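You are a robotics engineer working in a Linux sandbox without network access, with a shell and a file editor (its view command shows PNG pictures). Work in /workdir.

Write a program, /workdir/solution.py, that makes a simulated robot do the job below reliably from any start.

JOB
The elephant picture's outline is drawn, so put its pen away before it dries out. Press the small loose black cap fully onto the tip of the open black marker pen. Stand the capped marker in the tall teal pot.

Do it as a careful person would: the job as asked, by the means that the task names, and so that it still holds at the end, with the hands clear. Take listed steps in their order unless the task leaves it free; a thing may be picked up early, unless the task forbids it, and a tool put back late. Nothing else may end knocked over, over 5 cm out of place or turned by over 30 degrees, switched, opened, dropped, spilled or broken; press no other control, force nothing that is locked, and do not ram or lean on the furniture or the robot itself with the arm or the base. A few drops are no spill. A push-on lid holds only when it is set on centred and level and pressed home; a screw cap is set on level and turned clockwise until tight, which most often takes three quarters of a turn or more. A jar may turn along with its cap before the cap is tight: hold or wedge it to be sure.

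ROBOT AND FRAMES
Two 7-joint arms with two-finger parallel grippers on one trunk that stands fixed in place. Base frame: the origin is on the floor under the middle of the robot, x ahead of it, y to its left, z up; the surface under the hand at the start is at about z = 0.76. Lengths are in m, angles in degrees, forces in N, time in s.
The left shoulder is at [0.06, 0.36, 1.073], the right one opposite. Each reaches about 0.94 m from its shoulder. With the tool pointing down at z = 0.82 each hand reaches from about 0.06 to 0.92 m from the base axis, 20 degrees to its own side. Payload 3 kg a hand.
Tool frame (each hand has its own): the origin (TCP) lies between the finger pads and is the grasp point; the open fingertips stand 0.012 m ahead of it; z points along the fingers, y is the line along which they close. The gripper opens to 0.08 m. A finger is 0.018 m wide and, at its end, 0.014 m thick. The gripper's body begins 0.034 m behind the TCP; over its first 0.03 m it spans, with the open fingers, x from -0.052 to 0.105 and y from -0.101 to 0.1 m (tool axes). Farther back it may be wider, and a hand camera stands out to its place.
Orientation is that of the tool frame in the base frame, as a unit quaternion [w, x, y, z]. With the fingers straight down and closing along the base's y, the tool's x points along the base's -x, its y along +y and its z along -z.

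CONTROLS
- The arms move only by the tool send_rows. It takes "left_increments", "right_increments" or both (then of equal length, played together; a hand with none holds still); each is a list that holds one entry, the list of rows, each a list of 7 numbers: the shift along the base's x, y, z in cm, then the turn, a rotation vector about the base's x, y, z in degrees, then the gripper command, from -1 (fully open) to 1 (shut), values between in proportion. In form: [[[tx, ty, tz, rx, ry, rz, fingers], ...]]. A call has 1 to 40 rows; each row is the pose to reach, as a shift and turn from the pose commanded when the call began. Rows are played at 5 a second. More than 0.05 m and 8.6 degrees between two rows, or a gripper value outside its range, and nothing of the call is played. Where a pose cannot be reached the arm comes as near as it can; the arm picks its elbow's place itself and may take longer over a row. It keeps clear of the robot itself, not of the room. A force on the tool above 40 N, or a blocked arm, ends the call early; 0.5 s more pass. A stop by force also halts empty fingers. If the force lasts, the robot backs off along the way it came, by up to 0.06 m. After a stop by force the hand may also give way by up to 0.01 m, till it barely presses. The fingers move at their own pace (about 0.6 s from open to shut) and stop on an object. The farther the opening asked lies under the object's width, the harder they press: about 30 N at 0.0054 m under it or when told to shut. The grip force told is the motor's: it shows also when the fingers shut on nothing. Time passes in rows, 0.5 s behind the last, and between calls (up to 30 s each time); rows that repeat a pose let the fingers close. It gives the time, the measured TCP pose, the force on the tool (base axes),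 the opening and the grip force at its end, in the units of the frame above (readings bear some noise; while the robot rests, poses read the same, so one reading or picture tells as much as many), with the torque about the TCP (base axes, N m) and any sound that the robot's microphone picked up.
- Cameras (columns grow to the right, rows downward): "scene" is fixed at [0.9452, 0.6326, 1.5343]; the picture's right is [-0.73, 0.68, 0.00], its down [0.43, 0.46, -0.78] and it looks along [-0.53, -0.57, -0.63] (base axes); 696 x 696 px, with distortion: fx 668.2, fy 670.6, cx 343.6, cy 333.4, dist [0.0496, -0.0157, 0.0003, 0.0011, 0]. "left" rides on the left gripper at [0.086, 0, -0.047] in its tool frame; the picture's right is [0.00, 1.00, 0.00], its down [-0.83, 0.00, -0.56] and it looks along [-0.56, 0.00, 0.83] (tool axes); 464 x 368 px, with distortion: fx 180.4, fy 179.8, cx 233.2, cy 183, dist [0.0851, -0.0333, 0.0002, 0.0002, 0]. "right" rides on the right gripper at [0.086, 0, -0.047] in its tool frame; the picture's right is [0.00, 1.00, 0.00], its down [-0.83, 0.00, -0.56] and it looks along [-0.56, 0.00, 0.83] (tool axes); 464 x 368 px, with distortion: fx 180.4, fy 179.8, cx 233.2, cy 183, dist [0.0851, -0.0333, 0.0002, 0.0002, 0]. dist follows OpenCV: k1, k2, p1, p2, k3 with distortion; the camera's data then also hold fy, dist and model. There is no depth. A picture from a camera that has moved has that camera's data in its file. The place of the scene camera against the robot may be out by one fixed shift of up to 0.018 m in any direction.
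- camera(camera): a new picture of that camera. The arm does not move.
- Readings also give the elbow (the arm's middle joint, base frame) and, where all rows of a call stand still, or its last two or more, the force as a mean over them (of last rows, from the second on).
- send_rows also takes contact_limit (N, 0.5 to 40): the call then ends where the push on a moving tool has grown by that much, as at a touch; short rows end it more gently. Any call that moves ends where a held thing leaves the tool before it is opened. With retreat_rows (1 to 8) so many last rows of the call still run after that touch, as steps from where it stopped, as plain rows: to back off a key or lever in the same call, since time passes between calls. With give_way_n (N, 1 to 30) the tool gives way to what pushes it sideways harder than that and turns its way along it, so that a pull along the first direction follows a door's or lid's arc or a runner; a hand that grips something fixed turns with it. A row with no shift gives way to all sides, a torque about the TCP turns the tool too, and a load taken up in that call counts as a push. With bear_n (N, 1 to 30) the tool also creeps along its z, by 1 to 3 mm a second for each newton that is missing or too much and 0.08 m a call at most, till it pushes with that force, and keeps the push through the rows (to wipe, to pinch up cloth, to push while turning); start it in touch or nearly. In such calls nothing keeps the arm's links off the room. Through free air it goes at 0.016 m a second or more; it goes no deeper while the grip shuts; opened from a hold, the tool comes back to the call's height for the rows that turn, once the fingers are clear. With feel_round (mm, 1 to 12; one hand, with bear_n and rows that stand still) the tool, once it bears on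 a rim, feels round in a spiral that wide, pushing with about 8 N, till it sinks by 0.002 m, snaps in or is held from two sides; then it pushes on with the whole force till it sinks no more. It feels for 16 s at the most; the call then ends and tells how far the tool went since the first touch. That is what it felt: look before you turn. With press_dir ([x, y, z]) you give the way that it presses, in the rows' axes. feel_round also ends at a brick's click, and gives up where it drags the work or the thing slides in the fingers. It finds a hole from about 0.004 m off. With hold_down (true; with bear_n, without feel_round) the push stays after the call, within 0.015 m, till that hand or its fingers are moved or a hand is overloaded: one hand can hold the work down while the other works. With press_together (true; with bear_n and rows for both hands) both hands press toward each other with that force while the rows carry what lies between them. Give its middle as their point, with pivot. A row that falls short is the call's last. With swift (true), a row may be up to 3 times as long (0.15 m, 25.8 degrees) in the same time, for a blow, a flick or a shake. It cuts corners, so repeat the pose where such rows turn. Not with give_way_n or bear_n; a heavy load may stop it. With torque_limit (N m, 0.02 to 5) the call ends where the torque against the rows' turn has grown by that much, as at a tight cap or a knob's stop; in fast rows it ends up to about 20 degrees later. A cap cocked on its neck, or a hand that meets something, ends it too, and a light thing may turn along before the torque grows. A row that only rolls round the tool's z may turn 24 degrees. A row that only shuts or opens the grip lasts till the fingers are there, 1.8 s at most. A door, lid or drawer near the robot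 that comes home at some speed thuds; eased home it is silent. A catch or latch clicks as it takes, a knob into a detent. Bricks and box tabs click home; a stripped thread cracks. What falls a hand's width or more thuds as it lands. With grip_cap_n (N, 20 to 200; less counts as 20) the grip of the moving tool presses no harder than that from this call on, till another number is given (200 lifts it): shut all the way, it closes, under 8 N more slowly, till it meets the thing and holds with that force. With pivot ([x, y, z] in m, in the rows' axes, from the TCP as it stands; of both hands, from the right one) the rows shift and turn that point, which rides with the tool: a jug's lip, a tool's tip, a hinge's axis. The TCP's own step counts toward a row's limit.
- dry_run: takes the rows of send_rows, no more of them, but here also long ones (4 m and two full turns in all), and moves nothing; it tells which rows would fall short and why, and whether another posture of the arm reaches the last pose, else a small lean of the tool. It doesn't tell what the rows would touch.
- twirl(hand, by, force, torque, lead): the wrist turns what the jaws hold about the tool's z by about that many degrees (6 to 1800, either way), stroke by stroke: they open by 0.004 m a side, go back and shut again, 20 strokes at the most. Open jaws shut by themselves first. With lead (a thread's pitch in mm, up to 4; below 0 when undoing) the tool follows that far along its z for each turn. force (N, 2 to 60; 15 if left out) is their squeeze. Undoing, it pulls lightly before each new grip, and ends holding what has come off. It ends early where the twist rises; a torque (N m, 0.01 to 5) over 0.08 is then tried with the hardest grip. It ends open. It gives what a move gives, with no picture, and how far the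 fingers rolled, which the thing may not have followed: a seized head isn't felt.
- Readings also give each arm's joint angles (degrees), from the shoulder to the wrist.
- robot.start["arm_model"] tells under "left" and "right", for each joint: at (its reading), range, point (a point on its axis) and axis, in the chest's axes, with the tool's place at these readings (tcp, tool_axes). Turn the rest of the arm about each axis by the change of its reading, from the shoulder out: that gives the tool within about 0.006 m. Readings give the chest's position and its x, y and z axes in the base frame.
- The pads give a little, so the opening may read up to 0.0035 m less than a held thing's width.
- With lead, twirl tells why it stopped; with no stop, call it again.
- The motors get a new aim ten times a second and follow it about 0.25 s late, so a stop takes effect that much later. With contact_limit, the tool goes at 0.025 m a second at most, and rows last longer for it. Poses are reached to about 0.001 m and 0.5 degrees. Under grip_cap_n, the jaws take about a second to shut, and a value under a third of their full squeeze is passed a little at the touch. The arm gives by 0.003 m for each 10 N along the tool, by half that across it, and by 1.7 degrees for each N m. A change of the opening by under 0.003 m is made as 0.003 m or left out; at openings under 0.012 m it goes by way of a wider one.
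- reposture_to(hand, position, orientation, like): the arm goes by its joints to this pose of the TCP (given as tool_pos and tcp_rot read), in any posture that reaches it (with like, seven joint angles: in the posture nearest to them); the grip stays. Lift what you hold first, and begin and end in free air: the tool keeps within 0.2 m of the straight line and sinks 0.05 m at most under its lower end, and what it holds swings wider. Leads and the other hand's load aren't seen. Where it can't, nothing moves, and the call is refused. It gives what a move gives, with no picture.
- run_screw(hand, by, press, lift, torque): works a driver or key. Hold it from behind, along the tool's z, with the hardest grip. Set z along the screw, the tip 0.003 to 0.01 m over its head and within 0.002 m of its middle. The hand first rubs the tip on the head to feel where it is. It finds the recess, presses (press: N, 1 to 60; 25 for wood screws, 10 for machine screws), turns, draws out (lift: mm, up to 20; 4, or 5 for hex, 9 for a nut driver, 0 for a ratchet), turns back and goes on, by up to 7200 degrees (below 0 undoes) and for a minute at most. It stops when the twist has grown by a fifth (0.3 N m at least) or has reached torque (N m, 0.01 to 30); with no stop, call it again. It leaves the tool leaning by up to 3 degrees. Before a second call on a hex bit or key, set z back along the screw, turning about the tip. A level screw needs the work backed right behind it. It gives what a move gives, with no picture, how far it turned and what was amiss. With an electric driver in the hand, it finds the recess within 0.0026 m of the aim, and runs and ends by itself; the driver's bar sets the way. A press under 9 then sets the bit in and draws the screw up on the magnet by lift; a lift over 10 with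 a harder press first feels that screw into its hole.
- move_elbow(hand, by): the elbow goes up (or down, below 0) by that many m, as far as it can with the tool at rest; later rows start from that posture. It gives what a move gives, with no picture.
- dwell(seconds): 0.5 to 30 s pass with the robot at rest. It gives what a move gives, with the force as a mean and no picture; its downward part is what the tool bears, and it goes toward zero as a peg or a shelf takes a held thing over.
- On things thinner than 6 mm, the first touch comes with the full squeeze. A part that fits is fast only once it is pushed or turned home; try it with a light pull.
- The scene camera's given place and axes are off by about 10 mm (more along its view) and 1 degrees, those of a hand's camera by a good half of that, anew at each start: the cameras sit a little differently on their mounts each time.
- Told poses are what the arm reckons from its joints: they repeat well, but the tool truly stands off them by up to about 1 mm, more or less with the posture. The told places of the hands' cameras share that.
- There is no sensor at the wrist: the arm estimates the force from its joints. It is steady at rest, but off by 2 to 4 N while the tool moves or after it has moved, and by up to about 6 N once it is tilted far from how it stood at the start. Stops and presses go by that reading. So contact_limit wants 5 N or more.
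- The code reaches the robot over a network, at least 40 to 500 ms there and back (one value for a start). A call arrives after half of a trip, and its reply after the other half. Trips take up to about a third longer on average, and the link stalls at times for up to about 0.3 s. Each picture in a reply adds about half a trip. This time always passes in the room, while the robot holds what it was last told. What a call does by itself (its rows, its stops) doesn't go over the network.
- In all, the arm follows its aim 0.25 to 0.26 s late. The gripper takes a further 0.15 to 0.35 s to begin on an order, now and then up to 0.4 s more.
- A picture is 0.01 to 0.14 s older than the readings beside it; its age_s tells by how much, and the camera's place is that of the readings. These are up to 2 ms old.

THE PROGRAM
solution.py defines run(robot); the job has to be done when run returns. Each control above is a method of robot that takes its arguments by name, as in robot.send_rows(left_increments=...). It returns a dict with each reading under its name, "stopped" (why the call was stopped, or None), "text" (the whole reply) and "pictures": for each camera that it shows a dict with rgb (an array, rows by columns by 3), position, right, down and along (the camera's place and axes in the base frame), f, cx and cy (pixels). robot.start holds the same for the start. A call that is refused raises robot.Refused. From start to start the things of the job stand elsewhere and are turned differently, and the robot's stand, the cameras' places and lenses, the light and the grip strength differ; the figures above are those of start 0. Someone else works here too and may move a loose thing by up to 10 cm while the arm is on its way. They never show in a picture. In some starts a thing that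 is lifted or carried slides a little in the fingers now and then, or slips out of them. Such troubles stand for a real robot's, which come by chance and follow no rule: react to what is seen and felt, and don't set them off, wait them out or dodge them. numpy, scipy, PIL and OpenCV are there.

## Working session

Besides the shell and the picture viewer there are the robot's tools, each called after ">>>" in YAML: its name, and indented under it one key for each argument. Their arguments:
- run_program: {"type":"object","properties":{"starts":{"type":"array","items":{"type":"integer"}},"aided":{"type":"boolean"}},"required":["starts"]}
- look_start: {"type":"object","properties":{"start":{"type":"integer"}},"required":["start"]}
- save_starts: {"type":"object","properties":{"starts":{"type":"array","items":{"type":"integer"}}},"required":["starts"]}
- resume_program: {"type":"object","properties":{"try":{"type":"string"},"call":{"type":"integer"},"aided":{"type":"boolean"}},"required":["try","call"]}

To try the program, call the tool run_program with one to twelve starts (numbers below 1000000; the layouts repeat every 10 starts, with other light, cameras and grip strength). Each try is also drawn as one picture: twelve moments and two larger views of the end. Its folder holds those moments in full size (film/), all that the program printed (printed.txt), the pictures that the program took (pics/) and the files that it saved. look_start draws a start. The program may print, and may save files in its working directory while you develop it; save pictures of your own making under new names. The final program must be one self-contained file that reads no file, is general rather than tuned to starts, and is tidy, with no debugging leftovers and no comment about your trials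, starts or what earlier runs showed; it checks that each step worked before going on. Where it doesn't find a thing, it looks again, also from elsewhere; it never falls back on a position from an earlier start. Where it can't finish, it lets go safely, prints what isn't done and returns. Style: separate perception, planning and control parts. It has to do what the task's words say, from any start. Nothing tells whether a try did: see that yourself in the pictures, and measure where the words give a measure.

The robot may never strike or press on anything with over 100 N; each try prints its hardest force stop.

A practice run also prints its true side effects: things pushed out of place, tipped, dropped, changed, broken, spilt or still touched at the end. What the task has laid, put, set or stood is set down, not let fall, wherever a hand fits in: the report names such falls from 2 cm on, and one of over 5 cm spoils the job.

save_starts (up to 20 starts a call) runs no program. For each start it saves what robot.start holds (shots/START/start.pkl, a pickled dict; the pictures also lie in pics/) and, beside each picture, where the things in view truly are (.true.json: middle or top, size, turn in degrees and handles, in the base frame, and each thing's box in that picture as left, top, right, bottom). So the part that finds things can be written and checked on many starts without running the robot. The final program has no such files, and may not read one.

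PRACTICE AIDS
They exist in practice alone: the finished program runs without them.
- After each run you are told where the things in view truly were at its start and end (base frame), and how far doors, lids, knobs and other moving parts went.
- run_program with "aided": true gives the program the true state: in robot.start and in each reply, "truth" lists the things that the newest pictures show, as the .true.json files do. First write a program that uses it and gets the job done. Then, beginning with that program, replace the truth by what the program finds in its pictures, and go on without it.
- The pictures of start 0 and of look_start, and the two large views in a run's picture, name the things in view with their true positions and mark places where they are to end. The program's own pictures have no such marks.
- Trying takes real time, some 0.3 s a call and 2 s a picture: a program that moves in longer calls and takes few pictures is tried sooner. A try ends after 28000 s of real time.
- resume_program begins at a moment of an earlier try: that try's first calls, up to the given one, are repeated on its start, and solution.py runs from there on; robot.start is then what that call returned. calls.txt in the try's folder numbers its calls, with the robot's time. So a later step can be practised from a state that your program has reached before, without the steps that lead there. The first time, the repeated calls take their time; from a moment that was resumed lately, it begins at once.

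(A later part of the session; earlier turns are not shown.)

>>> run_program:
  starts: [0,1,2,3,4,5,6,7,8,9,10,11]
  aided: true

```text
start 0: the program ran to its end; ended at 74 s after 73 calls; force stops 0; side effects: none; picture: runs/005_start0/film.png
truly, at the start (base frame, m): marker pen middle [0.743, -0.079, 0.765], turned 75.0 degrees; brush pot middle [0.413, 0.37, 0.81], turned -8.0 degrees; paint jar middle [0.758, -0.127, 0.779], turned -118.0 degrees; marker cap middle [0.57, -0.039, 0.781], turned -90.0 degrees; blank board middle [0.68, 0.36, 0.762], turned -97.0 degrees; paint jar lid middle [0.772, -0.177, 0.77], turned -90.0 degrees; elephant picture middle [0.731, -0.221, 0.762], turned -107.0 degrees; paint jar lid middle [0.879, -0.186, 0.795], turned -104.0 degrees; marker cap middle [0.642, 0.484, 0.766], turned 85.0 degrees; paint jar lid middle [0.897, -0.124, 0.795], turned -91.0 degrees; paint jar lid middle [0.888, -0.062, 0.795], turned -78.0 degrees; flat paintbrush middle [0.668, -0.303, 0.767], turned 45.0 degrees; blue marker pen middle [0.695, 0.48, 0.766], turned 85.0 degrees; marker cap middle [0.632, 0.51, 0.766], turned 92.0 degrees; paint jar lid middle [0.879, 0.0, 0.795], turned -115.0 degrees; stick-on mirror middle [0.632, 0.119, 0.762], turned -90.0 degrees
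truly, at the end (base frame, m): marker pen middle [0.428, 0.358, 0.83], turned 123.0 degrees; brush pot middle [0.413, 0.37, 0.81], turned -8.0 degrees; marker cap middle [0.438, 0.349, 0.881], turned -16.0 degrees; tape roll middle [0.63, -0.387, 0.763], turned 96.0 degrees; flat paintbrush middle [0.668, -0.303, 0.767], turned 45.0 degrees; eraser middle [0.62, -0.5, 0.766], turned -65.0 degrees; pencil middle [0.734, -0.392, 0.763], turned -14.0 degrees; mixing cup middle [0.75, -0.445, 0.776], turned -90.0 degrees; elephant picture middle [0.731, -0.221, 0.762], turned -107.0 degrees; marker cap middle [0.642, 0.484, 0.766], turned 85.0 degrees; blank board middle [0.68, 0.36, 0.762], turned -97.0 degrees; marker cap middle [0.632, 0.51, 0.766], turned 92.0 degrees; paint jar lid middle [0.772, -0.177, 0.77], turned -90.0 degrees; rinsing glass middle [0.85, -0.455, 0.803], turned -90.0 degrees; paint jar middle [0.758, -0.127, 0.779], turned -118.0 degrees; blue marker pen middle [0.695, 0.48, 0.766], turned 85.0 degrees
truly, parts that move: dryer switch slides from 0 (shut) to 16 (open) mm: -0 at the start, -0 to -0 on the way, -0 at the end
) ([0.548, -0.038, 0.979], -116.0, 40) ([0.413, 0.37, 0.81], -8.0, 0)
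  pen in hand [21.6  0.5  7.7] cap in hand [ 0.7 -0.   8.2]
STOP stopped in row 12 (left hand): the force on the tool changed by as much as was asked; the commanded pose now lies on the row's line, as far along as the tool got
touch 39.6 F [-1.5 -1.9 -2.5] [ 0.2 -1.6 -2.1] rel [  0.1  -7.6 -98.8] d 18.7 29.7 30.2 []
STOP stopped in row 10 (left hand): it sank and bears again, or is held from two sides; the commanded pose is now the measured one
feel 45.6 F [-2.3  0.9 -1.2] [ 0.4  0.9 -1.2] rel [  1.8  -7.4 -84.6] d 32.9 29.9 30.3 []
push 46.8 F [-1.5 -0.2 -3.2] [-0.1  0.5  1.5] rel [  2.1  -7.2 -84. ] d 33.5 30.4 30.1 []
push 47.7 F [-1.4  0.3 -5.2] [-0.1 -0.9  4.3] rel [  1.9  -7.6 -84.2] d 33.3 29.5 30.4 []
push 48.7 F [-1.8  0.4 -7.3] [ 1.1 -0.6  6.2] rel [  2.1  -7.5 -84.1] d 33.4 30.2 30.0 []
push 49.6 F [-2.2 -0.9 -8.9] [ 3.1 -1.   9.2] rel [  2.4  -7.5 -83.9] d 33.6 30.1 30.2 []
push 50.6 F [ -1.1  -1.9 -11.9] [ 2.5  0.2 11.4] rel [  2.3  -7.5 -84. ] d 33.5 29.7 30.3 []
push 51.5 F [ -2.   -2.6 -15.4] [ 2.8  0.2 13.2] rel [  2.6  -7.8 -83.6] d 33.9 30.0 30.4 []
push 52.5 F [ -3.8  -1.9 -17.1] [ 3.6 -0.3 14.1] rel [  2.4  -8.  -82.9] d 34.6 30.6 30.3 ['heard: snap']
  T home 52.5 ([0.596, -0.089, 0.902], 31.0, 40) ([0.574, -0.064, 0.942], -118.0, 40) ([0.413, 0.37, 0.81], -8.0, 0)
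relax 53.8 F [-1.7 -0.5 -3.2] [-0.6 -0.7 -0.5] rel [  1.8  -7.6 -83. ] d 34.5 30.4 30.0 []
  T carry 58.7 ([0.593, -0.085, 0.906], 31.0, 40) ([0.57, -0.06, 0.946], -118.0, 40) ([0.413, 0.37, 0.81], -8.0, 0)
  T pothover 63.7 ([0.452, 0.338, 0.999], 123.0, 1) ([0.45, 0.338, 1.052], -18.0, 1) ([0.413, 0.37, 0.81], -8.0, 0)
  T pothover 64.8 ([0.414, 0.368, 0.959], 123.0, 1) ([0.413, 0.369, 1.012], -18.0, 1) ([0.413, 0.37, 0.81], -8.0, 0)
STOP stopped in row 11 (left hand): the force on the tool changed by as much as was asked; the commanded pose now lies on the row's line, as far along as the tool got
bottom t 69.4 |L [0.4129, 0.3713, 0.8929] [0.5, 0.7, 2.6] 0.0111 |R [0.5798, -0.3596, 1.0004] [0.3, 1.5, 0.3] 0.0795 ["stopped in row 11 (left hand): the force on the tool changed by as much as was asked; the commanded pose now lies on the row's line, as far along as the tool got"]
lean t 70.8 |L [0.4374, 0.3505, 0.8904] [0.1, 1.2, 5.5] 0.0111 |R [0.5797, -0.3597, 1.0004] [-1.4, 0.0, 1.7] 0.0795 []
  T end 73.9 ([0.428, 0.358, 0.83], 123.0, 16) ([0.438, 0.349, 0.881], -16.0, 16) ([0.413, 0.37, 0.81], -8.0, 0)

start 1: the program ran to its end; ended at 36 s after 39 calls; force stops 0; side effects: black marker is still touched; picture: runs/005_start1/film.png
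truly, at the start (base frame, m): marker pen middle [0.743, -0.13, 0.765], turned 75.0 degrees; brush pot middle [0.516, 0.341, 0.81], turned 19.0 degrees; marker cap middle [0.57, -0.089, 0.781], turned -90.0 degrees; paint jar middle [0.757, -0.177, 0.779], turned -118.0 degrees; elephant picture middle [0.731, -0.271, 0.762], turned -107.0 degrees; paint jar lid middle [0.772, -0.227, 0.77], turned -90.0 degrees; flat paintbrush middle [0.668, -0.354, 0.767], turned 45.0 degrees; paint jar lid middle [0.879, -0.236, 0.795], turned -104.0 degrees; paint jar lid middle [0.897, -0.174, 0.795], turned -91.0 degrees; paint jar lid middle [0.888, -0.112, 0.795], turned -78.0 degrees; paint jar lid middle [0.888, -0.298, 0.795], turned -67.0 degrees; paint jar middle [0.879, -0.236, 0.779], turned -104.0 degrees; stick-on mirror middle [0.641, 0.025, 0.762], turned -90.0 degrees; paint jar lid middle [0.879, -0.05, 0.795], turned -115.0 degrees; paint jar middle [0.897, -0.174, 0.779], turned -91.0 degrees; stick-on mirror middle [0.668, 0.031, 0.762], turned -90.0 degrees
truly, at the end (base frame, m): marker pen middle [0.588, -0.079, 0.908], turned 33.0 degrees; brush pot middle [0.516, 0.341, 0.81], turned 19.0 degrees; marker cap middle [0.569, -0.091, 0.781], turned -99.0 degrees; stick-on mirror middle [0.641, 0.025, 0.762], turned -90.0 degrees; stick-on mirror middle [0.668, 0.031, 0.762], turned -90.0 degrees; backing card middle [0.65, 0.05, 0.76], turned -78.0 degrees; stick-on mirror middle [0.632, 0.068, 0.762], turned -90.0 degrees; paint jar middle [0.757, -0.177, 0.779], turned -118.0 degrees; stick-on mirror middle [0.659, 0.074, 0.762], turned -90.0 degrees; paint jar lid middle [0.772, -0.227, 0.77], turned -90.0 degrees; elephant picture middle [0.731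, -0.271, 0.762], turned -107.0 degrees; paint jar lid middle [0.879, -0.05, 0.795], turned -115.0 degrees; flat paintbrush middle [0.668, -0.354, 0.767], turned 45.0 degrees; paint jar lid middle [0.888, -0.112, 0.795], turned -78.0 degrees; paint jar middle [0.879, -0.05, 0.779], turned -115.0 degrees; paint jar middle [0.888, -0.112, 0.779], turned -78.0 degrees
  T survey 1.6 ([0.743, -0.13, 0.765], 75.0, 90) ([0.57, -0.089, 0.781], -90.0, 0) ([0.516, 0.341, 0.81], 19.0, 0)
  T penhover 3.9 ([0.743, -0.13, 0.765], 75.0, 90) ([0.57, -0.089, 0.781], -90.0, 0) ([0.516, 0.341, 0.81], 19.0, 0)
  T penhover 5.5 ([0.743, -0.13, 0.765], 75.0, 90) None ([0.516, 0.341, 0.81], 19.0, 0)
shut t 9.4 |L [0.4497, 0.2498, 1.0796] [0.0, 0.3, 1.3] 0.08 |R [0.7398, -0.1294, 0.7733] [1.3, -1.1, 0.8] 0.0093 []
  T regrip 13.6 ([0.751, -0.101, 0.765], 75.0, 90) ([0.57, -0.089, 0.781], -90.0, 0) ([0.516, 0.341, 0.81], 19.0, 0)
shut t 16.4 |L [0.4497, 0.2498, 1.0796] [0.0, 0.6, 1.3] 0.08 |R [0.772, -0.1067, 0.7723] [0.1, -1.1, -0.3] 0.0093 []
lift t 17.7 |L [0.4499, 0.2498, 1.0796] [-0.2, 0.6, 1.1] 0.08 |R [0.7716, -0.1074, 0.8728] [-1.6, -1.2, 0.1] 0.0093 []
  T penlift 17.7 ([0.751, -0.101, 0.866], 75.0, 90) ([0.57, -0.089, 0.781], -90.0, 0) ([0.516, 0.341, 0.81], 19.0, 0)
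  T park 20.5 ([0.559, -0.353, 0.922], 75.0, 91) ([0.57, -0.089, 0.781], -90.0, 0) ([0.516, 0.341, 0.81], 19.0, 0)
  T caphover 24.3 ([0.559, -0.353, 0.922], 75.0, 91) ([0.57, -0.089, 0.781], -90.0, 0) ([0.516, 0.341, 0.81], 19.0, 0)
  T caphover 25.5 ([0.56, -0.353, 0.922], 75.0, 91) ([0.57, -0.089, 0.781], -90.0, 0) ([0.516, 0.341, 0.81], 19.0, 0)
shut t 29.2 |L [0.5697, -0.09, 0.7895] [-0.3, -0.1, 1.1] 0.0111 |R [0.5802, -0.3593, 0.9301] [-1.1, 0.1, 1.4] 0.0092 []
STOP stopped in row 3 (left hand): the held thing left the tool; the commanded pose is now the measured one
lift t 30.4 |L [0.5696, -0.0897, 0.8822] [-0.9, -0.4, 0.6] 0.0 |R [0.5802, -0.3593, 0.9301] [-1.5, 0.0, 1.1] 0.0092 ['stopped in row 3 (left hand): the held thing left the tool; the commanded pose is now the measured one']
  T caplift 30.4 ([0.56, -0.353, 0.922], 75.0, 91) ([0.568, -0.091, 0.781], -99.0, 0) ([0.516, 0.341, 0.81], 19.0, 0)
near t 35.7 |L [0.544, -0.0347, 0.9857] [-2.5, 1.3, 1.8] 0.0 |R [0.6034, -0.0941, 0.8975] [0.1, -0.6, -0.1] 0.0092 []
  T near 35.7 ([0.588, -0.079, 0.908], 33.0, 41) ([0.569, -0.091, 0.781], -99.0, 0) ([0.516, 0.341, 0.81], 19.0, 0)
  pen in hand [21.9 -0.2  9.8] cap in hand [-22.1 -87.5 193.8]

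start 2: the program ran to its end; ended at 96 s after 79 calls; force stops 0; side effects: none; picture: runs/005_start2/film.png
truly, at the start (base frame, m): marker pen middle [0.793, -0.08, 0.765], turned 75.0 degrees; brush pot middle [0.527, 0.212, 0.81], turned -18.0 degrees; marker cap middle [0.62, -0.039, 0.781], turned -90.0 degrees; flat paintbrush middle [0.718, -0.304, 0.767], turned 45.0 degrees; tape roll middle [0.68, -0.387, 0.763], turned 96.0 degrees; stick-on mirror middle [0.682, 0.118, 0.762], turned -90.0 degrees; stick-on mirror middle [0.709, 0.124, 0.762], turned -90.0 degrees; elephant picture middle [0.781, -0.221, 0.762], turned -107.0 degrees; backing card middle [0.7, 0.1, 0.76], turned -78.0 degrees; stick-on mirror middle [0.691, 0.075, 0.762], turned -90.0 degrees; stick-on mirror middle [0.718, 0.081, 0.762], turned -90.0 degrees; blank board middle [0.73, 0.36, 0.762], turned -97.0 degrees; paint jar middle [0.807, -0.127, 0.779], turned -118.0 degrees; paint jar lid middle [0.822, -0.177, 0.77], turned -90.0 degrees; pencil middle [0.784, -0.392, 0.763], turned -14.0 degrees
truly, at the end (base frame, m): marker pen middle [0.555, -0.048, 0.765], turned 48.0 degrees; brush pot middle [0.527, 0.212, 0.81], turned -18.0 degrees; marker cap middle [0.539, 0.199, 0.787], turned -4.0 degrees; tape roll middle [0.68, -0.387, 0.763], turned 96.0 degrees; stick-on mirror middle [0.682, 0.118, 0.762], turned -90.0 degrees; stick-on mirror middle [0.709, 0.124, 0.762], turned -90.0 degrees; flat paintbrush middle [0.718, -0.304, 0.767], turned 45.0 degrees; backing card middle [0.7, 0.1, 0.76], turned -78.0 degrees; stick-on mirror middle [0.691, 0.075, 0.762], turned -90.0 degrees; eraser middle [0.67, -0.5, 0.766], turned -65.0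 degrees; stick-on mirror middle [0.718, 0.081, 0.762], turned -90.0 degrees; pencil middle [0.784, -0.392, 0.763], turned -14.0 degrees; blank board middle [0.73, 0.36, 0.762], turned -97.0 degrees; mixing cup middle [0.8, -0.445, 0.776], turned -90.0 degrees; elephant picture middle [0.781, -0.221, 0.762], turned -107.0 degrees; paint jar lid middle [0.822, -0.177, 0.77], turned -90.0 degrees
truly, parts that move: dryer switch slides from 0 (shut) to 16 (open) mm: -0 at the start, -0 to -0 on the way, -0 at the end
.0937, 0.8984] [1.8, 0.7, 1.4] 0.0094 []
  T near 47.0 ([0.598, -0.089, 0.888], 32.0, 35) ([0.55, -0.039, 0.976], -118.0, 40) ([0.527, 0.212, 0.81], -18.0, 0)
  pen in hand [-3.4 -0.4 12.1] cap in hand [ 0.6 -1.2 12.3]
touch 51.7 F [-1.2 -0.5  0. ] [2.1 1.4 0.9] rel [  0.6  -7.5 -77.7] d 39.8 29.7 29.3 []
push 54.2 F [-0.  -1.6  0.4] [1.4 2.3 0.1] rel [  0.8  -7.5 -75.7] d 41.8 29.1 29.0 []
push 55.4 F [-0.4 -1.7 -1.8] [1.8 2.9 1.8] rel [  1.1  -6.9 -74.6] d 42.9 28.6 29.1 []
push 56.5 F [-0.8 -2.1 -4.5] [2.3 3.1 4.3] rel [  1.   -7.5 -74.3] d 43.2 29.2 29.0 []
push 57.6 F [-0.4 -3.1 -6.5] [2.1 3.4 6.7] rel [  1.3  -7.1 -73.9] d 43.6 29.2 28.9 []
push 58.8 F [-0.1 -2.4 -6.8] [1.6 2.7 7.5] rel [  1.   -6.8 -73.7] d 43.8 28.8 28.8 []
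push 59.9 F [-1.3 -2.4 -9.1] [2.1 3.5 9.7] rel [  1.2  -6.3 -73.1] d 44.4 29.2 28.8 []
push 61.1 F [ -2.3  -3.1 -11.5] [ 2.5  3.  11.8] rel [  1.1  -5.8 -72.3] d 45.2 29.4 29.0 []
push 62.2 F [ -1.8  -1.8 -14.3] [ 2.7  3.2 13.3] rel [  1.5  -5.5 -71.9] d 45.6 29.5 29.3 []
push 63.4 F [ -2.   -1.9 -17.1] [ 2.1  3.1 15.2] rel [  1.3  -5.  -71.5] d 46.0 28.6 28.9 []
push 64.5 F [ -3.   -1.8 -19.2] [ 1.4  3.  17. ] rel [  1.2  -4.8 -71.1] d 46.4 28.9 29.8 []
push 65.6 F [ -2.7  -2.6 -21.4] [ 1.7  3.6 19.6] rel [  1.5  -4.9 -71.3] d 46.2 28.8 29.2 []
push 66.8 F [ -3.5  -2.8 -23.8] [ 2.3  3.7 21.6] rel [  1.7  -4.8 -71. ] d 46.5 29.0 29.1 []
push 67.9 F [ -4.1  -4.4 -24.7] [ 2.7  4.1 23.5] rel [  1.8  -4.5 -71. ] d 46.5 29.1 28.9 []
push 69.1 F [ -3.7  -4.  -28. ] [ 3.   3.4 26.7] rel [  1.8  -4.6 -70.5] d 47.0 28.9 29.6 []
  T home 69.1 ([0.603, -0.097, 0.882], 31.0, 30) ([0.58, -0.072, 0.934], -118.0, 41) ([0.527, 0.212, 0.81], -18.0, 0)
relax 71.1 F [-0.5  3.7  0.3] [ 1.1 -1.1 -0.1] rel [  1.2  -5.6 -74.8] d 42.7 28.6 28.9 []
  T carry 77.3 ([0.555, -0.048, 0.765], 48.0, 90) ([0.571, -0.06, 0.941], -118.0, 40) ([0.527, 0.212, 0.81], -18.0, 0)
  T pothover 82.6 ([0.555, -0.048, 0.765], 48.0, 90) ([0.565, 0.18, 1.048], -18.0, 1) ([0.527, 0.212, 0.81], -18.0, 0)
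  T pothover 84.1 ([0.555, -0.048, 0.765], 48.0, 90) ([0.527, 0.211, 1.008], -17.0, 1) ([0.527, 0.212, 0.81], -18.0, 0)
bottom t 90.5 |L [0.5275, 0.2125, 0.8801] [-1.3, -0.5, -1.3] 0.0112 |R [0.5791, -0.3594, 0.9999] [-0.4, -1.4, -1.4] 0.0799 []
lean t 92.0 |L [0.5513, 0.1928, 0.8771] [0.3, 1.7, -0.1] 0.0112 |R [0.5789, -0.3593, 1.0] [-0.5, -1.9, -1.6] 0.0799 []
  T end 95.3 ([0.555, -0.048, 0.765], 48.0, 90) ([0.539, 0.199, 0.787], -4.0, 30) ([0.527, 0.212, 0.81], -18.0, 0)

start 3: the program ran to its end; ended at 112 s after 77 calls; force stops 0; side effects: none; picture: runs/005_start3/film.png
truly, at the start (base frame, m): marker pen middle [0.743, -0.13, 0.765], turned 75.0 degrees; brush pot middle [0.514, 0.216, 0.81], turned -124.0 degrees; marker cap middle [0.57, -0.089, 0.781], turned -90.0 degrees; paint jar middle [0.757, -0.177, 0.779], turned -118.0 degrees; blank board middle [0.68, 0.31, 0.762], turned -97.0 degrees; elephant picture middle [0.731, -0.271, 0.762], turned -107.0 degrees; paint jar lid middle [0.772, -0.227, 0.77], turned -90.0 degrees; flat paintbrush middle [0.668, -0.354, 0.767], turned 45.0 degrees; stick-on mirror middle [0.632, 0.068, 0.762], turned -90.0 degrees; stick-on mirror middle [0.659, 0.074, 0.762], turned -90.0 degrees
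truly, at the end (base frame, m): marker pen middle [0.528, 0.203, 0.83], turned 124.0 degrees; brush pot middle [0.514, 0.216, 0.81], turned -124.0 degrees; marker cap middle [0.538, 0.194, 0.881], turned -16.0 degrees; flat paintbrush middle [0.668, -0.354, 0.767], turned 45.0 degrees; tape roll middle [0.63, -0.437, 0.763], turned 96.0 degrees; stick-on mirror middle [0.632, 0.068, 0.762], turned -90.0 degrees; stick-on mirror middle [0.659, 0.074, 0.762], turned -90.0 degrees; pencil middle [0.734, -0.442, 0.763], turned -14.0 degrees; blank board middle [0.68, 0.31, 0.762], turned -97.0 degrees; backing card middle [0.65, 0.05, 0.76], turned -78.0 degrees; elephant picture middle [0.731, -0.271, 0.762], turned -107.0 degrees; stick-on mirror middle [0.641, 0.025, 0.762], turned -90.0 degrees; eraser middle [0.62, -0.55, 0.766], turned -65.0 degrees; stick-on mirror middle [0.668, 0.031, 0.762], turned -90.0 degrees; mixing cup middle [0.75, -0.495, 0.776], turned -90.0 degrees; paint jar lid middle [0.772, -0.227, 0.77], turned -90.0 degrees
stopped in row 10 (left hand): it sank and bears again, or is held from two sides; the commanded pose is now the measured one
feel 64.0 F [ 0.3  0.4 -1.2] [-3.9 -1.9  0.2] rel [  0.7  -8.3 -82. ] d 35.5 31.5 31.9 ['heard: snap']
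push 66.7 F [-0.1  0.6 -3.8] [-3.  -1.5  2.6] rel [  0.7  -7.9 -82.1] d 35.4 32.4 32.4 []
push 68.0 F [-0.8 -0.5 -7. ] [-3.1 -0.9  5.9] rel [  0.6  -8.2 -82. ] d 35.5 32.2 32.1 []
push 69.3 F [ 0.1  0.2 -8.1] [-2.7 -1.   8. ] rel [  1.   -8.4 -82.2] d 35.3 31.5 31.9 []
push 70.7 F [  0.6  -0.6 -10.1] [-2.  -0.8 10.3] rel [  1.   -8.1 -81.9] d 35.6 31.9 32.3 []
push 72.0 F [  0.1  -1.4 -13.7] [-1.5 -0.3 12.6] rel [  1.3  -8.4 -81.7] d 35.8 32.0 32.5 []
push 73.3 F [ -1.   -1.4 -16.3] [-1.6 -1.3 14.4] rel [  1.3  -8.1 -82.2] d 35.3 31.9 32.1 []
push 74.6 F [ -1.9  -2.  -19.7] [-0.9 -0.8 18.2] rel [  1.6  -8.3 -81.9] d 35.6 31.8 31.9 []
push 75.9 F [ -0.8  -2.5 -22.7] [-0.8 -0.5 19.2] rel [  1.4  -8.3 -82. ] d 35.5 31.8 32.4 []
push 77.3 F [ -2.3  -2.2 -23.9] [-0.6 -0.7 22.2] rel [  1.7  -8.5 -81.8] d 35.7 32.2 31.9 []
push 78.6 F [ -1.9  -4.3 -26.2] [-0.6  0.1 24.4] rel [  1.7  -8.2 -81.8] d 35.7 32.1 31.2 []
push 80.0 F [ -1.6  -2.5 -28.7] [-0.4 -0.2 26.3] rel [  1.9  -8.3 -81.5] d 36.0 31.9 31.8 []
  T home 80.0 ([0.598, -0.091, 0.899], 32.0, 40) ([0.575, -0.065, 0.939], -118.0, 40) ([0.514, 0.216, 0.81], -124.0, 0)
relax 82.7 F [ 1.3 -0.1 -3. ] [-3.7 -1.4  2.5] rel [  1.2  -7.2 -81.9] d 35.6 32.1 32.3 []
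  T carry 89.5 ([0.593, -0.084, 0.904], 32.0, 40) ([0.57, -0.059, 0.944], -118.0, 40) ([0.514, 0.216, 0.81], -124.0, 0)
  T pothover 95.8 ([0.552, 0.184, 0.998], 124.0, 1) ([0.551, 0.184, 1.051], -17.0, 1) ([0.514, 0.216, 0.81], -124.0, 0)
  T pothover 97.8 ([0.514, 0.216, 0.959], 124.0, 1) ([0.513, 0.216, 1.011], -18.0, 1) ([0.514, 0.216, 0.81], -124.0, 0)
STOP stopped in row 11 (left hand): the force on the tool changed by as much as was asked; the commanded pose now lies on the row's line, as far along as the tool got
bottom t 104.3 |L [0.5138, 0.2157, 0.8931] [0.4, 0.0, -0.4] 0.011 |R [0.5804, -0.3604, 0.9995] [0.4, 0.6, 1.4] 0.0796 ["stopped in row 11 (left hand): the force on the tool changed by as much as was asked; the commanded pose now lies on the row's line, as far along as the tool got"]
lean t 106.0 |L [0.5382, 0.1964, 0.8906] [0.5, 0.8, 5.2] 0.011 |R [0.5804, -0.3606, 0.9994] [0.1, 0.7, 0.9] 0.0796 []
  T end 110.0 ([0.528, 0.203, 0.83], 124.0, 16) ([0.538, 0.194, 0.881], -16.0, 16) ([0.514, 0.216, 0.81], -124.0, 0)

start 4: the program ran to its end; ended at 96 s after 47 calls; force stops 0; side effects: black marker is still touched; black marker/cap is still touched; picture: runs/005_start4/film.png
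truly, at the start (base frame, m): marker pen middle [0.693, -0.179, 0.765], turned 75.0 degrees; brush pot middle [0.318, 0.023, 0.81], turned 59.0 degrees; marker cap middle [0.52, -0.139, 0.781], turned -90.0 degrees; flat paintbrush middle [0.618, -0.403, 0.767], turned 45.0 degrees; elephant picture middle [0.681, -0.321, 0.762], turned -107.0 degrees; tape roll middle [0.58, -0.487, 0.763], turned 96.0 degrees; stick-on mirror middle [0.582, 0.019, 0.762], turned -90.0 degrees; stick-on mirror middle [0.609, 0.024, 0.762], turned -90.0 degrees; paint jar middle [0.708, -0.227, 0.779], turned -118.0 degrees; backing card middle [0.6, 0.0, 0.76], turned -78.0 degrees; paint jar lid middle [0.722, -0.277, 0.77], turned -90.0 degrees; stick-on mirror middle [0.591, -0.024, 0.762], turned -90.0 degrees; stick-on mirror middle [0.618, -0.019, 0.762], turned -90.0 degrees; blank board middle [0.63, 0.26, 0.762], turned -97.0 degrees; pencil middle [0.684, -0.492, 0.763], turned -14.0 degrees
truly, at the end (base frame, m): marker pen middle [0.592, -0.084, 0.9], turned 35.0 degrees; brush pot middle [0.318, 0.023, 0.81], turned 59.0 degrees; marker cap middle [0.566, -0.054, 0.955], turned -116.0 degrees; stick-on mirror middle [0.591, -0.024, 0.762], turned -90.0 degrees; stick-on mirror middle [0.618, -0.019, 0.762], turned -90.0 degrees; backing card middle [0.6, 0.0, 0.76], turned -78.0 degrees; stick-on mirror middle [0.582, 0.019, 0.762], turned -90.0 degrees; stick-on mirror middle [0.609, 0.024, 0.762], turned -90.0 degrees; paint jar middle [0.708, -0.227, 0.779], turned -118.0 degrees; paint jar lid middle [0.829, -0.1, 0.795], turned -115.0 degrees; paint jar lid middle [0.722, -0.277, 0.77], turned -90.0 degrees; paint jar middle [0.829, -0.1, 0.779], turned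 -115.0 degrees; flower picture middle [0.775, 0.045, 0.762], turned -84.0 degrees; paint jar lid middle [0.838, -0.162, 0.795], turned -78.0 degrees; paint jar middle [0.838, -0.162, 0.779], turned -78.0 degrees; elephant picture middle [0.681, -0.321, 0.762], turned -107.0 degrees
18, 0.023, 0.81], 59.0, 0)
  T penhover 5.5 ([0.693, -0.179, 0.765], 75.0, 90) ([0.52, -0.139, 0.781], -90.0, 0) ([0.318, 0.023, 0.81], 59.0, 0)
  T penhover 8.3 ([0.693, -0.179, 0.765], 75.0, 90) None ([0.318, 0.023, 0.81], 59.0, 0)
shut t 13.3 |L [0.4496, 0.2499, 1.0808] [-0.4, -0.6, -1.1] 0.0799 |R [0.6904, -0.1778, 0.7722] [0.3, -0.3, 2.0] 0.0096 []
  T regrip 18.3 ([0.701, -0.15, 0.765], 74.0, 90) ([0.52, -0.139, 0.781], -90.0, 0) ([0.318, 0.023, 0.81], 59.0, 0)
shut t 21.8 |L [0.4496, 0.2499, 1.0808] [-0.5, -0.8, -1.0] 0.0799 |R [0.7223, -0.1555, 0.7732] [0.4, 0.6, 1.1] 0.0094 []
lift t 23.6 |L [0.4498, 0.2499, 1.0807] [-0.6, -0.8, -0.9] 0.0799 |R [0.7216, -0.1555, 0.8717] [0.0, 0.2, -0.2] 0.0094 []
  T penlift 23.6 ([0.701, -0.15, 0.865], 76.0, 91) ([0.52, -0.139, 0.781], -90.0, 0) ([0.318, 0.023, 0.81], 59.0, 0)
  T park 26.3 ([0.559, -0.355, 0.922], 75.0, 92) ([0.52, -0.139, 0.781], -90.0, 0) ([0.318, 0.023, 0.81], 59.0, 0)
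  T caphover 31.6 ([0.559, -0.354, 0.922], 75.0, 92) ([0.52, -0.139, 0.781], -90.0, 0) ([0.318, 0.023, 0.81], 59.0, 0)
  T caphover 33.8 ([0.559, -0.354, 0.922], 75.0, 92) ([0.52, -0.139, 0.781], -90.0, 0) ([0.318, 0.023, 0.81], 59.0, 0)
shut t 38.7 |L [0.5196, -0.1408, 0.79] [-0.4, -0.8, -1.0] 0.011 |R [0.5798, -0.3599, 0.9309] [-1.3, -0.7, -0.1] 0.0094 []
lift t 41.0 |L [0.5194, -0.1399, 0.9204] [1.5, -0.7, -0.2] 0.011 |R [0.5799, -0.3598, 0.9309] [-1.8, -0.5, 0.0] 0.0094 []
  T caplift 41.0 ([0.559, -0.354, 0.922], 75.0, 92) ([0.52, -0.139, 0.911], -90.0, 1) ([0.318, 0.023, 0.81], 59.0, 0)
near t 48.8 |L [0.5443, -0.0333, 0.9857] [0.8, -1.6, -1.9] 0.011 |R [0.6036, -0.0934, 0.8969] [-0.2, -0.8, 0.2] 0.0094 []
  T near 48.8 ([0.588, -0.078, 0.907], 34.0, 43) ([0.55, -0.036, 0.978], -116.0, 40) ([0.318, 0.023, 0.81], 59.0, 0)
  pen in hand [21.8 -0.1 10.3] cap in hand [ 2.1 -0.4  9.7]
STOP stopped in row 8 (left hand): the force on the tool changed by as much as was asked; the commanded pose now lies on the row's line, as far along as the tool got
touch 51.9 F [-0.8  0.8  0.9] [0.5 0.1 0.6] rel [   1.1   -7.1 -107.6] d 9.9 30.2 29.9 []
STOP stopped in row 10 (left hand): it sank and bears again, or is held from two sides; the commanded pose is now the measured one
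feel 60.8 F [-1.9 -0.1  0.2] [ 0.8 -1.  -0.2] rel [  0.2  -4.4 -99.5] d 18.0 30.2 29.7 []
feel 78.3 F [-0.3 -2.1 -7.1] [-0.8  0.6  8. ] rel [  1.1  -5.6 -98.5] d 19.0 29.9 30.2 []
feel 95.3 F [-0.7 -1.2 -6.7] [0.6 1.7 7.7] rel [  1.3  -6.2 -97.4] d 20.1 30.2 29.9 []

start 5: the program ran to its end; ended at 102 s after 47 calls; force stops 0; side effects: black marker is still touched; black marker/cap is still touched; picture: runs/005_start5/film.png
truly, at the start (base frame, m): marker pen middle [0.743, -0.08, 0.765], turned 75.0 degrees; brush pot middle [0.495, 0.188, 0.81], turned 116.0 degrees; stick-on mirror middle [0.632, 0.118, 0.762], turned -90.0 degrees; stick-on mirror middle [0.659, 0.124, 0.762], turned -90.0 degrees; backing card middle [0.65, 0.1, 0.76], turned -78.0 degrees; stick-on mirror middle [0.641, 0.075, 0.762], turned -90.0 degrees; marker cap middle [0.57, -0.039, 0.781], turned -90.0 degrees; stick-on mirror middle [0.668, 0.081, 0.762], turned -90.0 degrees; flat paintbrush middle [0.668, -0.304, 0.767], turned 45.0 degrees; tape roll middle [0.63, -0.387, 0.763], turned 96.0 degrees; elephant picture middle [0.731, -0.221, 0.762], turned -107.0 degrees; blank board middle [0.68, 0.36, 0.762], turned -97.0 degrees
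truly, at the end (base frame, m): marker pen middle [0.592, -0.081, 0.903], turned 34.0 degrees; brush pot middle [0.495, 0.188, 0.81], turned 116.0 degrees; marker cap middle [0.569, -0.052, 0.958], turned -118.0 degrees; paint jar middle [0.757, -0.127, 0.779], turned -118.0 degrees; stick-on mirror middle [0.641, 0.075, 0.762], turned -90.0 degrees; elephant picture middle [0.731, -0.221, 0.762], turned -107.0 degrees; paint jar lid middle [0.772, -0.177, 0.77], turned -90.0 degrees; stick-on mirror middle [0.668, 0.081, 0.762], turned -90.0 degrees; backing card middle [0.65, 0.1, 0.76], turned -78.0 degrees; flat paintbrush middle [0.668, -0.304, 0.767], turned 45.0 degrees; stick-on mirror middle [0.632, 0.118, 0.762], turned -90.0 degrees; stick-on mirror middle [0.659, 0.124, 0.762], turned -90.0 degrees; paint jar lid middle [0.888, -0.062, 0.795], turned -78.0 degrees; paint jar lid middle [0.879, -0.186, 0.795], turned -104.0 degrees; paint jar lid middle [0.879, 0.0, 0.795], turned -115.0 degrees; paint jar middle [0.888, -0.062, 0.779], turned -78.0 degrees
truly, parts that move: dryer switch slides from 0 (shut) to 16 (open) mm: -0 at the start, -0 to -0 on the way, -0 at the end
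  T survey 1.4 ([0.743, -0.08, 0.765], 75.0, 90) ([0.57, -0.039, 0.781], -90.0, 0) ([0.495, 0.188, 0.81], 116.0, 0)
  T penhover 5.3 ([0.743, -0.08, 0.765], 75.0, 90) ([0.57, -0.039, 0.781], -90.0, 0) ([0.495, 0.188, 0.81], 116.0, 0)
  T penhover 8.0 ([0.743, -0.08, 0.765], 75.0, 90) None ([0.495, 0.188, 0.81], 116.0, 0)
shut t 12.9 |L [0.4498, 0.25, 1.0802] [1.5, -0.2, -1.2] 0.08 |R [0.7398, -0.0792, 0.7725] [-0.3, 0.7, 1.4] 0.0092 []
  T regrip 18.0 ([0.752, -0.051, 0.765], 75.0, 90) ([0.57, -0.039, 0.781], -90.0, 0) ([0.495, 0.188, 0.81], 116.0, 0)
shut t 21.3 |L [0.4498, 0.25, 1.0802] [1.2, -0.8, -0.2] 0.08 |R [0.7718, -0.0572, 0.7733] [0.5, -0.2, 0.9] 0.0092 []
lift t 23.0 |L [0.45, 0.2497, 1.0801] [1.0, -1.3, -0.6] 0.08 |R [0.7719, -0.0566, 0.8722] [0.0, 0.8, -0.9] 0.0092 []
  T penlift 23.0 ([0.752, -0.051, 0.865], 75.0, 90) ([0.57, -0.039, 0.781], -90.0, 0) ([0.495, 0.188, 0.81], 116.0, 0)
  T park 26.0 ([0.56, -0.354, 0.923], 75.0, 90) ([0.57, -0.039, 0.781], -90.0, 0) ([0.495, 0.188, 0.81], 116.0, 0)
  T caphover 30.4 ([0.56, -0.354, 0.922], 75.0, 90) ([0.57, -0.039, 0.781], -90.0, 0) ([0.495, 0.188, 0.81], 116.0, 0)
  T caphover 32.0 ([0.56, -0.354, 0.922], 75.0, 90) ([0.57, -0.039, 0.781], -90.0, 0) ([0.495, 0.188, 0.81], 116.0, 0)
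shut t 36.5 |L [0.5699, -0.0404, 0.7895] [1.1, -0.7, 0.6] 0.011 |R [0.5801, -0.3595, 0.9301] [-0.3, -0.4, 0.8] 0.0092 []
lift t 38.1 |L [0.5696, -0.0397, 0.9202] [0.8, -0.1, 0.2] 0.011 |R [0.5802, -0.3595, 0.93] [-0.1, -0.2, 0.3] 0.0092 []
  T caplift 38.1 ([0.56, -0.354, 0.922], 75.0, 90) ([0.57, -0.039, 0.908], -94.0, 1) ([0.495, 0.188, 0.81], 116.0, 0)
near t 45.6 |L [0.5437, -0.0341, 0.9856] [-1.2, -1.7, -2.0] 0.011 |R [0.6028, -0.0925, 0.8971] [-0.2, 2.0, 1.2] 0.0092 []
  T near 45.6 ([0.588, -0.077, 0.905], 34.0, 42) ([0.55, -0.039, 0.976], -118.0, 40) ([0.495, 0.188, 0.81], 116.0, 0)
  pen in hand [19.8  0.5 11.3] cap in hand [ 1.  -0.1 12.4]
STOP stopped in row 8 (left hand): the force on the tool changed by as much as was asked; the commanded pose now lies on the row's line, as far along as the tool got
touch 48.5 F [-3.  -1.1  1.1] [ 0.2 -0.2 -2.5] rel [-1.000e-01 -5.800e+00 -1.087e+02] d 8.8 35.8 36.0 []
feel 67.9 F [-3.  -2.5 -6. ] [0.4 4.  4.8] rel [  3.1  -3.1 -96.9] d 20.6 35.8 36.0 []
feel 84.8 F [-2.5 -0.3 -7.3] [1.3 2.  6.1] rel [  3.2  -2.  -96.6] d 20.9 35.7 36.2 []
feel 101.7 F [-4.5 -1.7 -5.2] [1.6 0.6 6.2] rel [  3.   -2.5 -96.2] d 21.3 36.1 36.2 []

start 6: the program ran to its end; ended at 79 s after 71 calls; force stops 0; side effects: none; picture: runs/005_start6/film.png
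truly, at the start (base frame, m): marker pen middle [0.693, -0.129, 0.765], turned 75.0 degrees; brush pot middle [0.423, 0.087, 0.81], turned 177.0 degrees; marker cap middle [0.52, -0.089, 0.781], turned -90.0 degrees; blank board middle [0.63, 0.31, 0.762], turned -97.0 degrees; flat paintbrush middle [0.618, -0.353, 0.767], turned 45.0 degrees; elephant picture middle [0.681, -0.271, 0.762], turned -107.0 degrees; paint jar middle [0.708, -0.177, 0.779], turned -118.0 degrees; stick-on mirror middle [0.609, 0.074, 0.762], turned -90.0 degrees; stick-on mirror middle [0.582, 0.069, 0.762], turned -90.0 degrees; paint jar lid middle [0.722, -0.227, 0.77], turned -90.0 degrees; backing card middle [0.6, 0.05, 0.76], turned -78.0 degrees; stick-on mirror middle [0.618, 0.031, 0.762], turned -90.0 degrees; stick-on mirror middle [0.591, 0.026, 0.762], turned -90.0 degrees; tape roll middle [0.58, -0.437, 0.763], turned 96.0 degrees; marker cap middle [0.592, 0.434, 0.766], turned 85.0 degrees; flower picture middle [0.775, 0.095, 0.762], turned -84.0 degrees
truly, at the end (base frame, m): marker pen middle [0.439, 0.076, 0.83], turned 126.0 degrees; brush pot middle [0.423, 0.087, 0.81], turned 177.0 degrees; marker cap middle [0.449, 0.067, 0.881], turned -17.0 degrees; flat paintbrush middle [0.618, -0.353, 0.767], turned 45.0 degrees; tape roll middle [0.58, -0.437, 0.763], turned 96.0 degrees; stick-on mirror middle [0.582, 0.069, 0.762], turned -90.0 degrees; pencil middle [0.684, -0.442, 0.763], turned -14.0 degrees; stick-on mirror middle [0.591, 0.026, 0.762], turned -90.0 degrees; elephant picture middle [0.681, -0.271, 0.762], turned -107.0 degrees; backing card middle [0.6, 0.05, 0.76], turned -78.0 degrees; stick-on mirror middle [0.609, 0.074, 0.762],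 turned -90.0 degrees; stick-on mirror middle [0.618, 0.031, 0.762], turned -90.0 degrees; mixing cup middle [0.7, -0.495, 0.776], turned -90.0 degrees; eraser middle [0.57, -0.55, 0.766], turned -65.0 degrees; paint jar lid middle [0.722, -0.227, 0.77], turned -90.0 degrees; paint jar middle [0.708, -0.177, 0.779], turned -118.0 degrees
, 0)
near t 40.5 |L [0.5443, -0.0351, 0.9852] [0.0, 0.5, -0.5] 0.011 |R [0.6036, -0.0942, 0.8972] [-1.8, -1.6, 0.7] 0.0092 []
  T near 40.5 ([0.589, -0.08, 0.91], 34.0, 40) ([0.548, -0.037, 0.979], -118.0, 40) ([0.423, 0.087, 0.81], 177.0, 0)
  pen in hand [22.9 -0.3  7.4] cap in hand [ 1.3 -1.   7.3]
STOP stopped in row 11 (left hand): the force on the tool changed by as much as was asked; the commanded pose now lies on the row's line, as far along as the tool got
touch 43.7 F [-0.1  0.5 -0.1] [-1.3  0.1 -0.7] rel [  0.3  -7.5 -99.3] d 18.2 44.7 45.7 []
STOP stopped in row 10 (left hand): it sank and bears again, or is held from two sides; the commanded pose is now the measured one
feel 50.3 F [-0.6 -0.7 -1.6] [-0.5 -2.7  1.5] rel [  0.2  -8.7 -84.8] d 32.7 45.0 45.1 []
push 51.7 F [-0.6 -1.1 -3.5] [-0.3  0.3  3.2] rel [  0.6  -8.4 -84.9] d 32.6 44.6 44.7 []
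push 52.8 F [-0.4 -2.  -7.9] [ 0.6 -0.3  6.1] rel [  0.7  -8.5 -84.7] d 32.8 44.7 45.1 []
push 53.8 F [-0.8 -2.6 -9.9] [-1.3 -1.2  6.5] rel [  0.8  -8.5 -84.4] d 33.1 45.1 45.4 []
push 54.8 F [ -1.   -2.6 -11.7] [-0.1 -0.3 11.7] rel [  0.8  -8.7 -84.3] d 33.2 45.0 45.0 []
push 55.8 F [ -1.6  -2.  -13.7] [ 0.5  0.6 11.2] rel [  0.5  -8.7 -83.5] d 34.0 45.1 45.3 ['heard: snap']
  T home 55.8 ([0.593, -0.086, 0.904], 34.0, 41) ([0.57, -0.061, 0.944], -118.0, 40) ([0.423, 0.087, 0.81], 177.0, 0)
relax 57.4 F [-0.4 -1.7 -1.6] [-0.8  0.8  1.3] rel [  0.4  -8.3 -83.5] d 34.0 44.9 45.1 []
  T carry 62.7 ([0.592, -0.083, 0.907], 34.0, 40) ([0.568, -0.058, 0.947], -118.0, 40) ([0.423, 0.087, 0.81], 177.0, 0)
  T pothover 67.4 ([0.462, 0.055, 0.998], 126.0, 0) ([0.461, 0.055, 1.051], -18.0, 0) ([0.423, 0.087, 0.81], 177.0, 0)
  T pothover 68.6 ([0.422, 0.087, 0.959], 127.0, 0) ([0.422, 0.088, 1.012], -17.0, 0) ([0.423, 0.087, 0.81], 177.0, 0)
STOP stopped in row 12 (left hand): the force on the tool changed by as much as was asked; the commanded pose now lies on the row's line, as far along as the tool got
bottom t 73.8 |L [0.4242, 0.0872, 0.8922] [-1.2, 0.0, -0.7] 0.011 |R [0.5801, -0.3595, 1.0002] [-1.9, 0.6, -0.4] 0.08 ["stopped in row 12 (left hand): the force on the tool changed by as much as was asked; the commanded pose now lies on the row's line, as far along as the tool got"]
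lean t 75.2 |L [0.4477, 0.0683, 0.8892] [0.4, 0.1, 1.6] 0.011 |R [0.5799, -0.3595, 1.0003] [-2.0, 1.1, 0.0] 0.08 []
  T end 78.7 ([0.439, 0.076, 0.83], 126.0, 16) ([0.449, 0.067, 0.881], -17.0, 16) ([0.423, 0.087, 0.81], 177.0, 0)

start 7: the program ran to its end; ended at 100 s after 79 calls; force stops 0; side effects: none; picture: runs/005_start7/film.png
truly, at the start (base frame, m): marker pen middle [0.793, -0.079, 0.765], turned 75.0 degrees; brush pot middle [0.458, 0.314, 0.81], turned 173.0 degrees; marker cap middle [0.62, -0.039, 0.781], turned -90.0 degrees; stick-on mirror middle [0.691, 0.076, 0.762], turned -90.0 degrees
truly, at the end (base frame, m): marker pen middle [0.548, -0.056, 0.765], turned 55.0 degrees; brush pot middle [0.458, 0.314, 0.81], turned 173.0 degrees; marker cap middle [0.454, 0.323, 0.773], turned 47.0 degrees; tape roll middle [0.68, -0.387, 0.763], turned 96.0 degrees; flat paintbrush middle [0.718, -0.303, 0.767], turned 45.0 degrees; eraser middle [0.67, -0.5, 0.766], turned -65.0 degrees; pencil middle [0.784, -0.392, 0.763], turned -14.0 degrees; mixing cup middle [0.8, -0.445, 0.776], turned -90.0 degrees; blank board middle [0.73, 0.36, 0.762], turned -97.0 degrees; elephant picture middle [0.781, -0.221, 0.762], turned -107.0 degrees; stick-on mirror middle [0.682, 0.119, 0.762], turned -90.0 degrees; marker cap middle [0.692, 0.484, 0.766], turned 85.0 degrees; stick-on mirror middle [0.709, 0.124, 0.762], turned -90.0 degrees; marker cap middle [0.682, 0.51, 0.766], turned 92.0 degrees; backing card middle [0.7, 0.1, 0.76], turned -78.0 degrees; stick-on mirror middle [0.691, 0.076, 0.762], turned -90.0 degrees
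truly, parts that move: dryer switch slides from 0 (shut) to 16 (open) mm: -0 at the start, -0 to -0 on the way, -0 at the end
34, 0.8967] [-1.7, 0.4, -3.3] 0.0095 []
  T near 49.0 ([0.6, -0.089, 0.887], 33.0, 36) ([0.549, -0.037, 0.98], -116.0, 40) ([0.458, 0.314, 0.81], 173.0, 0)
  pen in hand [-3.5  0.1 10.9] cap in hand [0.5 0.4 8.2]
touch 53.6 F [ 0.5 -0.3  1.6] [-1.1 -3.4  1.6] rel [  0.1  -6.9 -79.3] d 38.2 25.9 26.0 []
push 56.3 F [-0.4 -0.6  3.1] [-0.9 -3.5  1.6] rel [ -0.5  -6.6 -77.8] d 39.7 26.1 25.4 []
push 57.4 F [0.4 1.6 1.2] [-1.  -3.3  1.8] rel [  0.1  -7.1 -75.4] d 42.1 26.4 26.1 []
push 58.6 F [-0.6  2.5  0. ] [-1.  -3.8  3.9] rel [  0.   -6.9 -75. ] d 42.5 25.9 25.7 []
push 59.7 F [-0.4  0.7 -2.6] [-0.7 -3.5  6.1] rel [  0.7  -6.2 -74.5] d 43.0 26.3 25.9 []
push 60.9 F [-0.1  0.4 -6.7] [-0.9 -3.1  8.4] rel [  0.7  -6.5 -74.4] d 43.1 26.4 26.3 []
push 62.0 F [ 0.3 -1.  -8.3] [-0.8 -2.5 11.2] rel [  0.9  -6.5 -74.5] d 43.0 25.9 26.0 []
push 63.2 F [-0.6 -0.8 -9.6] [-0.8 -2.4 13.3] rel [  1.1  -6.7 -74.4] d 43.1 26.1 25.4 []
push 64.3 F [ -0.8  -1.5 -14.5] [-0.4 -1.8 16.6] rel [  1.5  -6.7 -74.6] d 42.9 26.3 26.5 []
push 65.5 F [  1.3  -2.7 -16.5] [-0.1 -1.3 19.7] rel [  1.1  -6.5 -74.4] d 43.1 25.8 26.2 []
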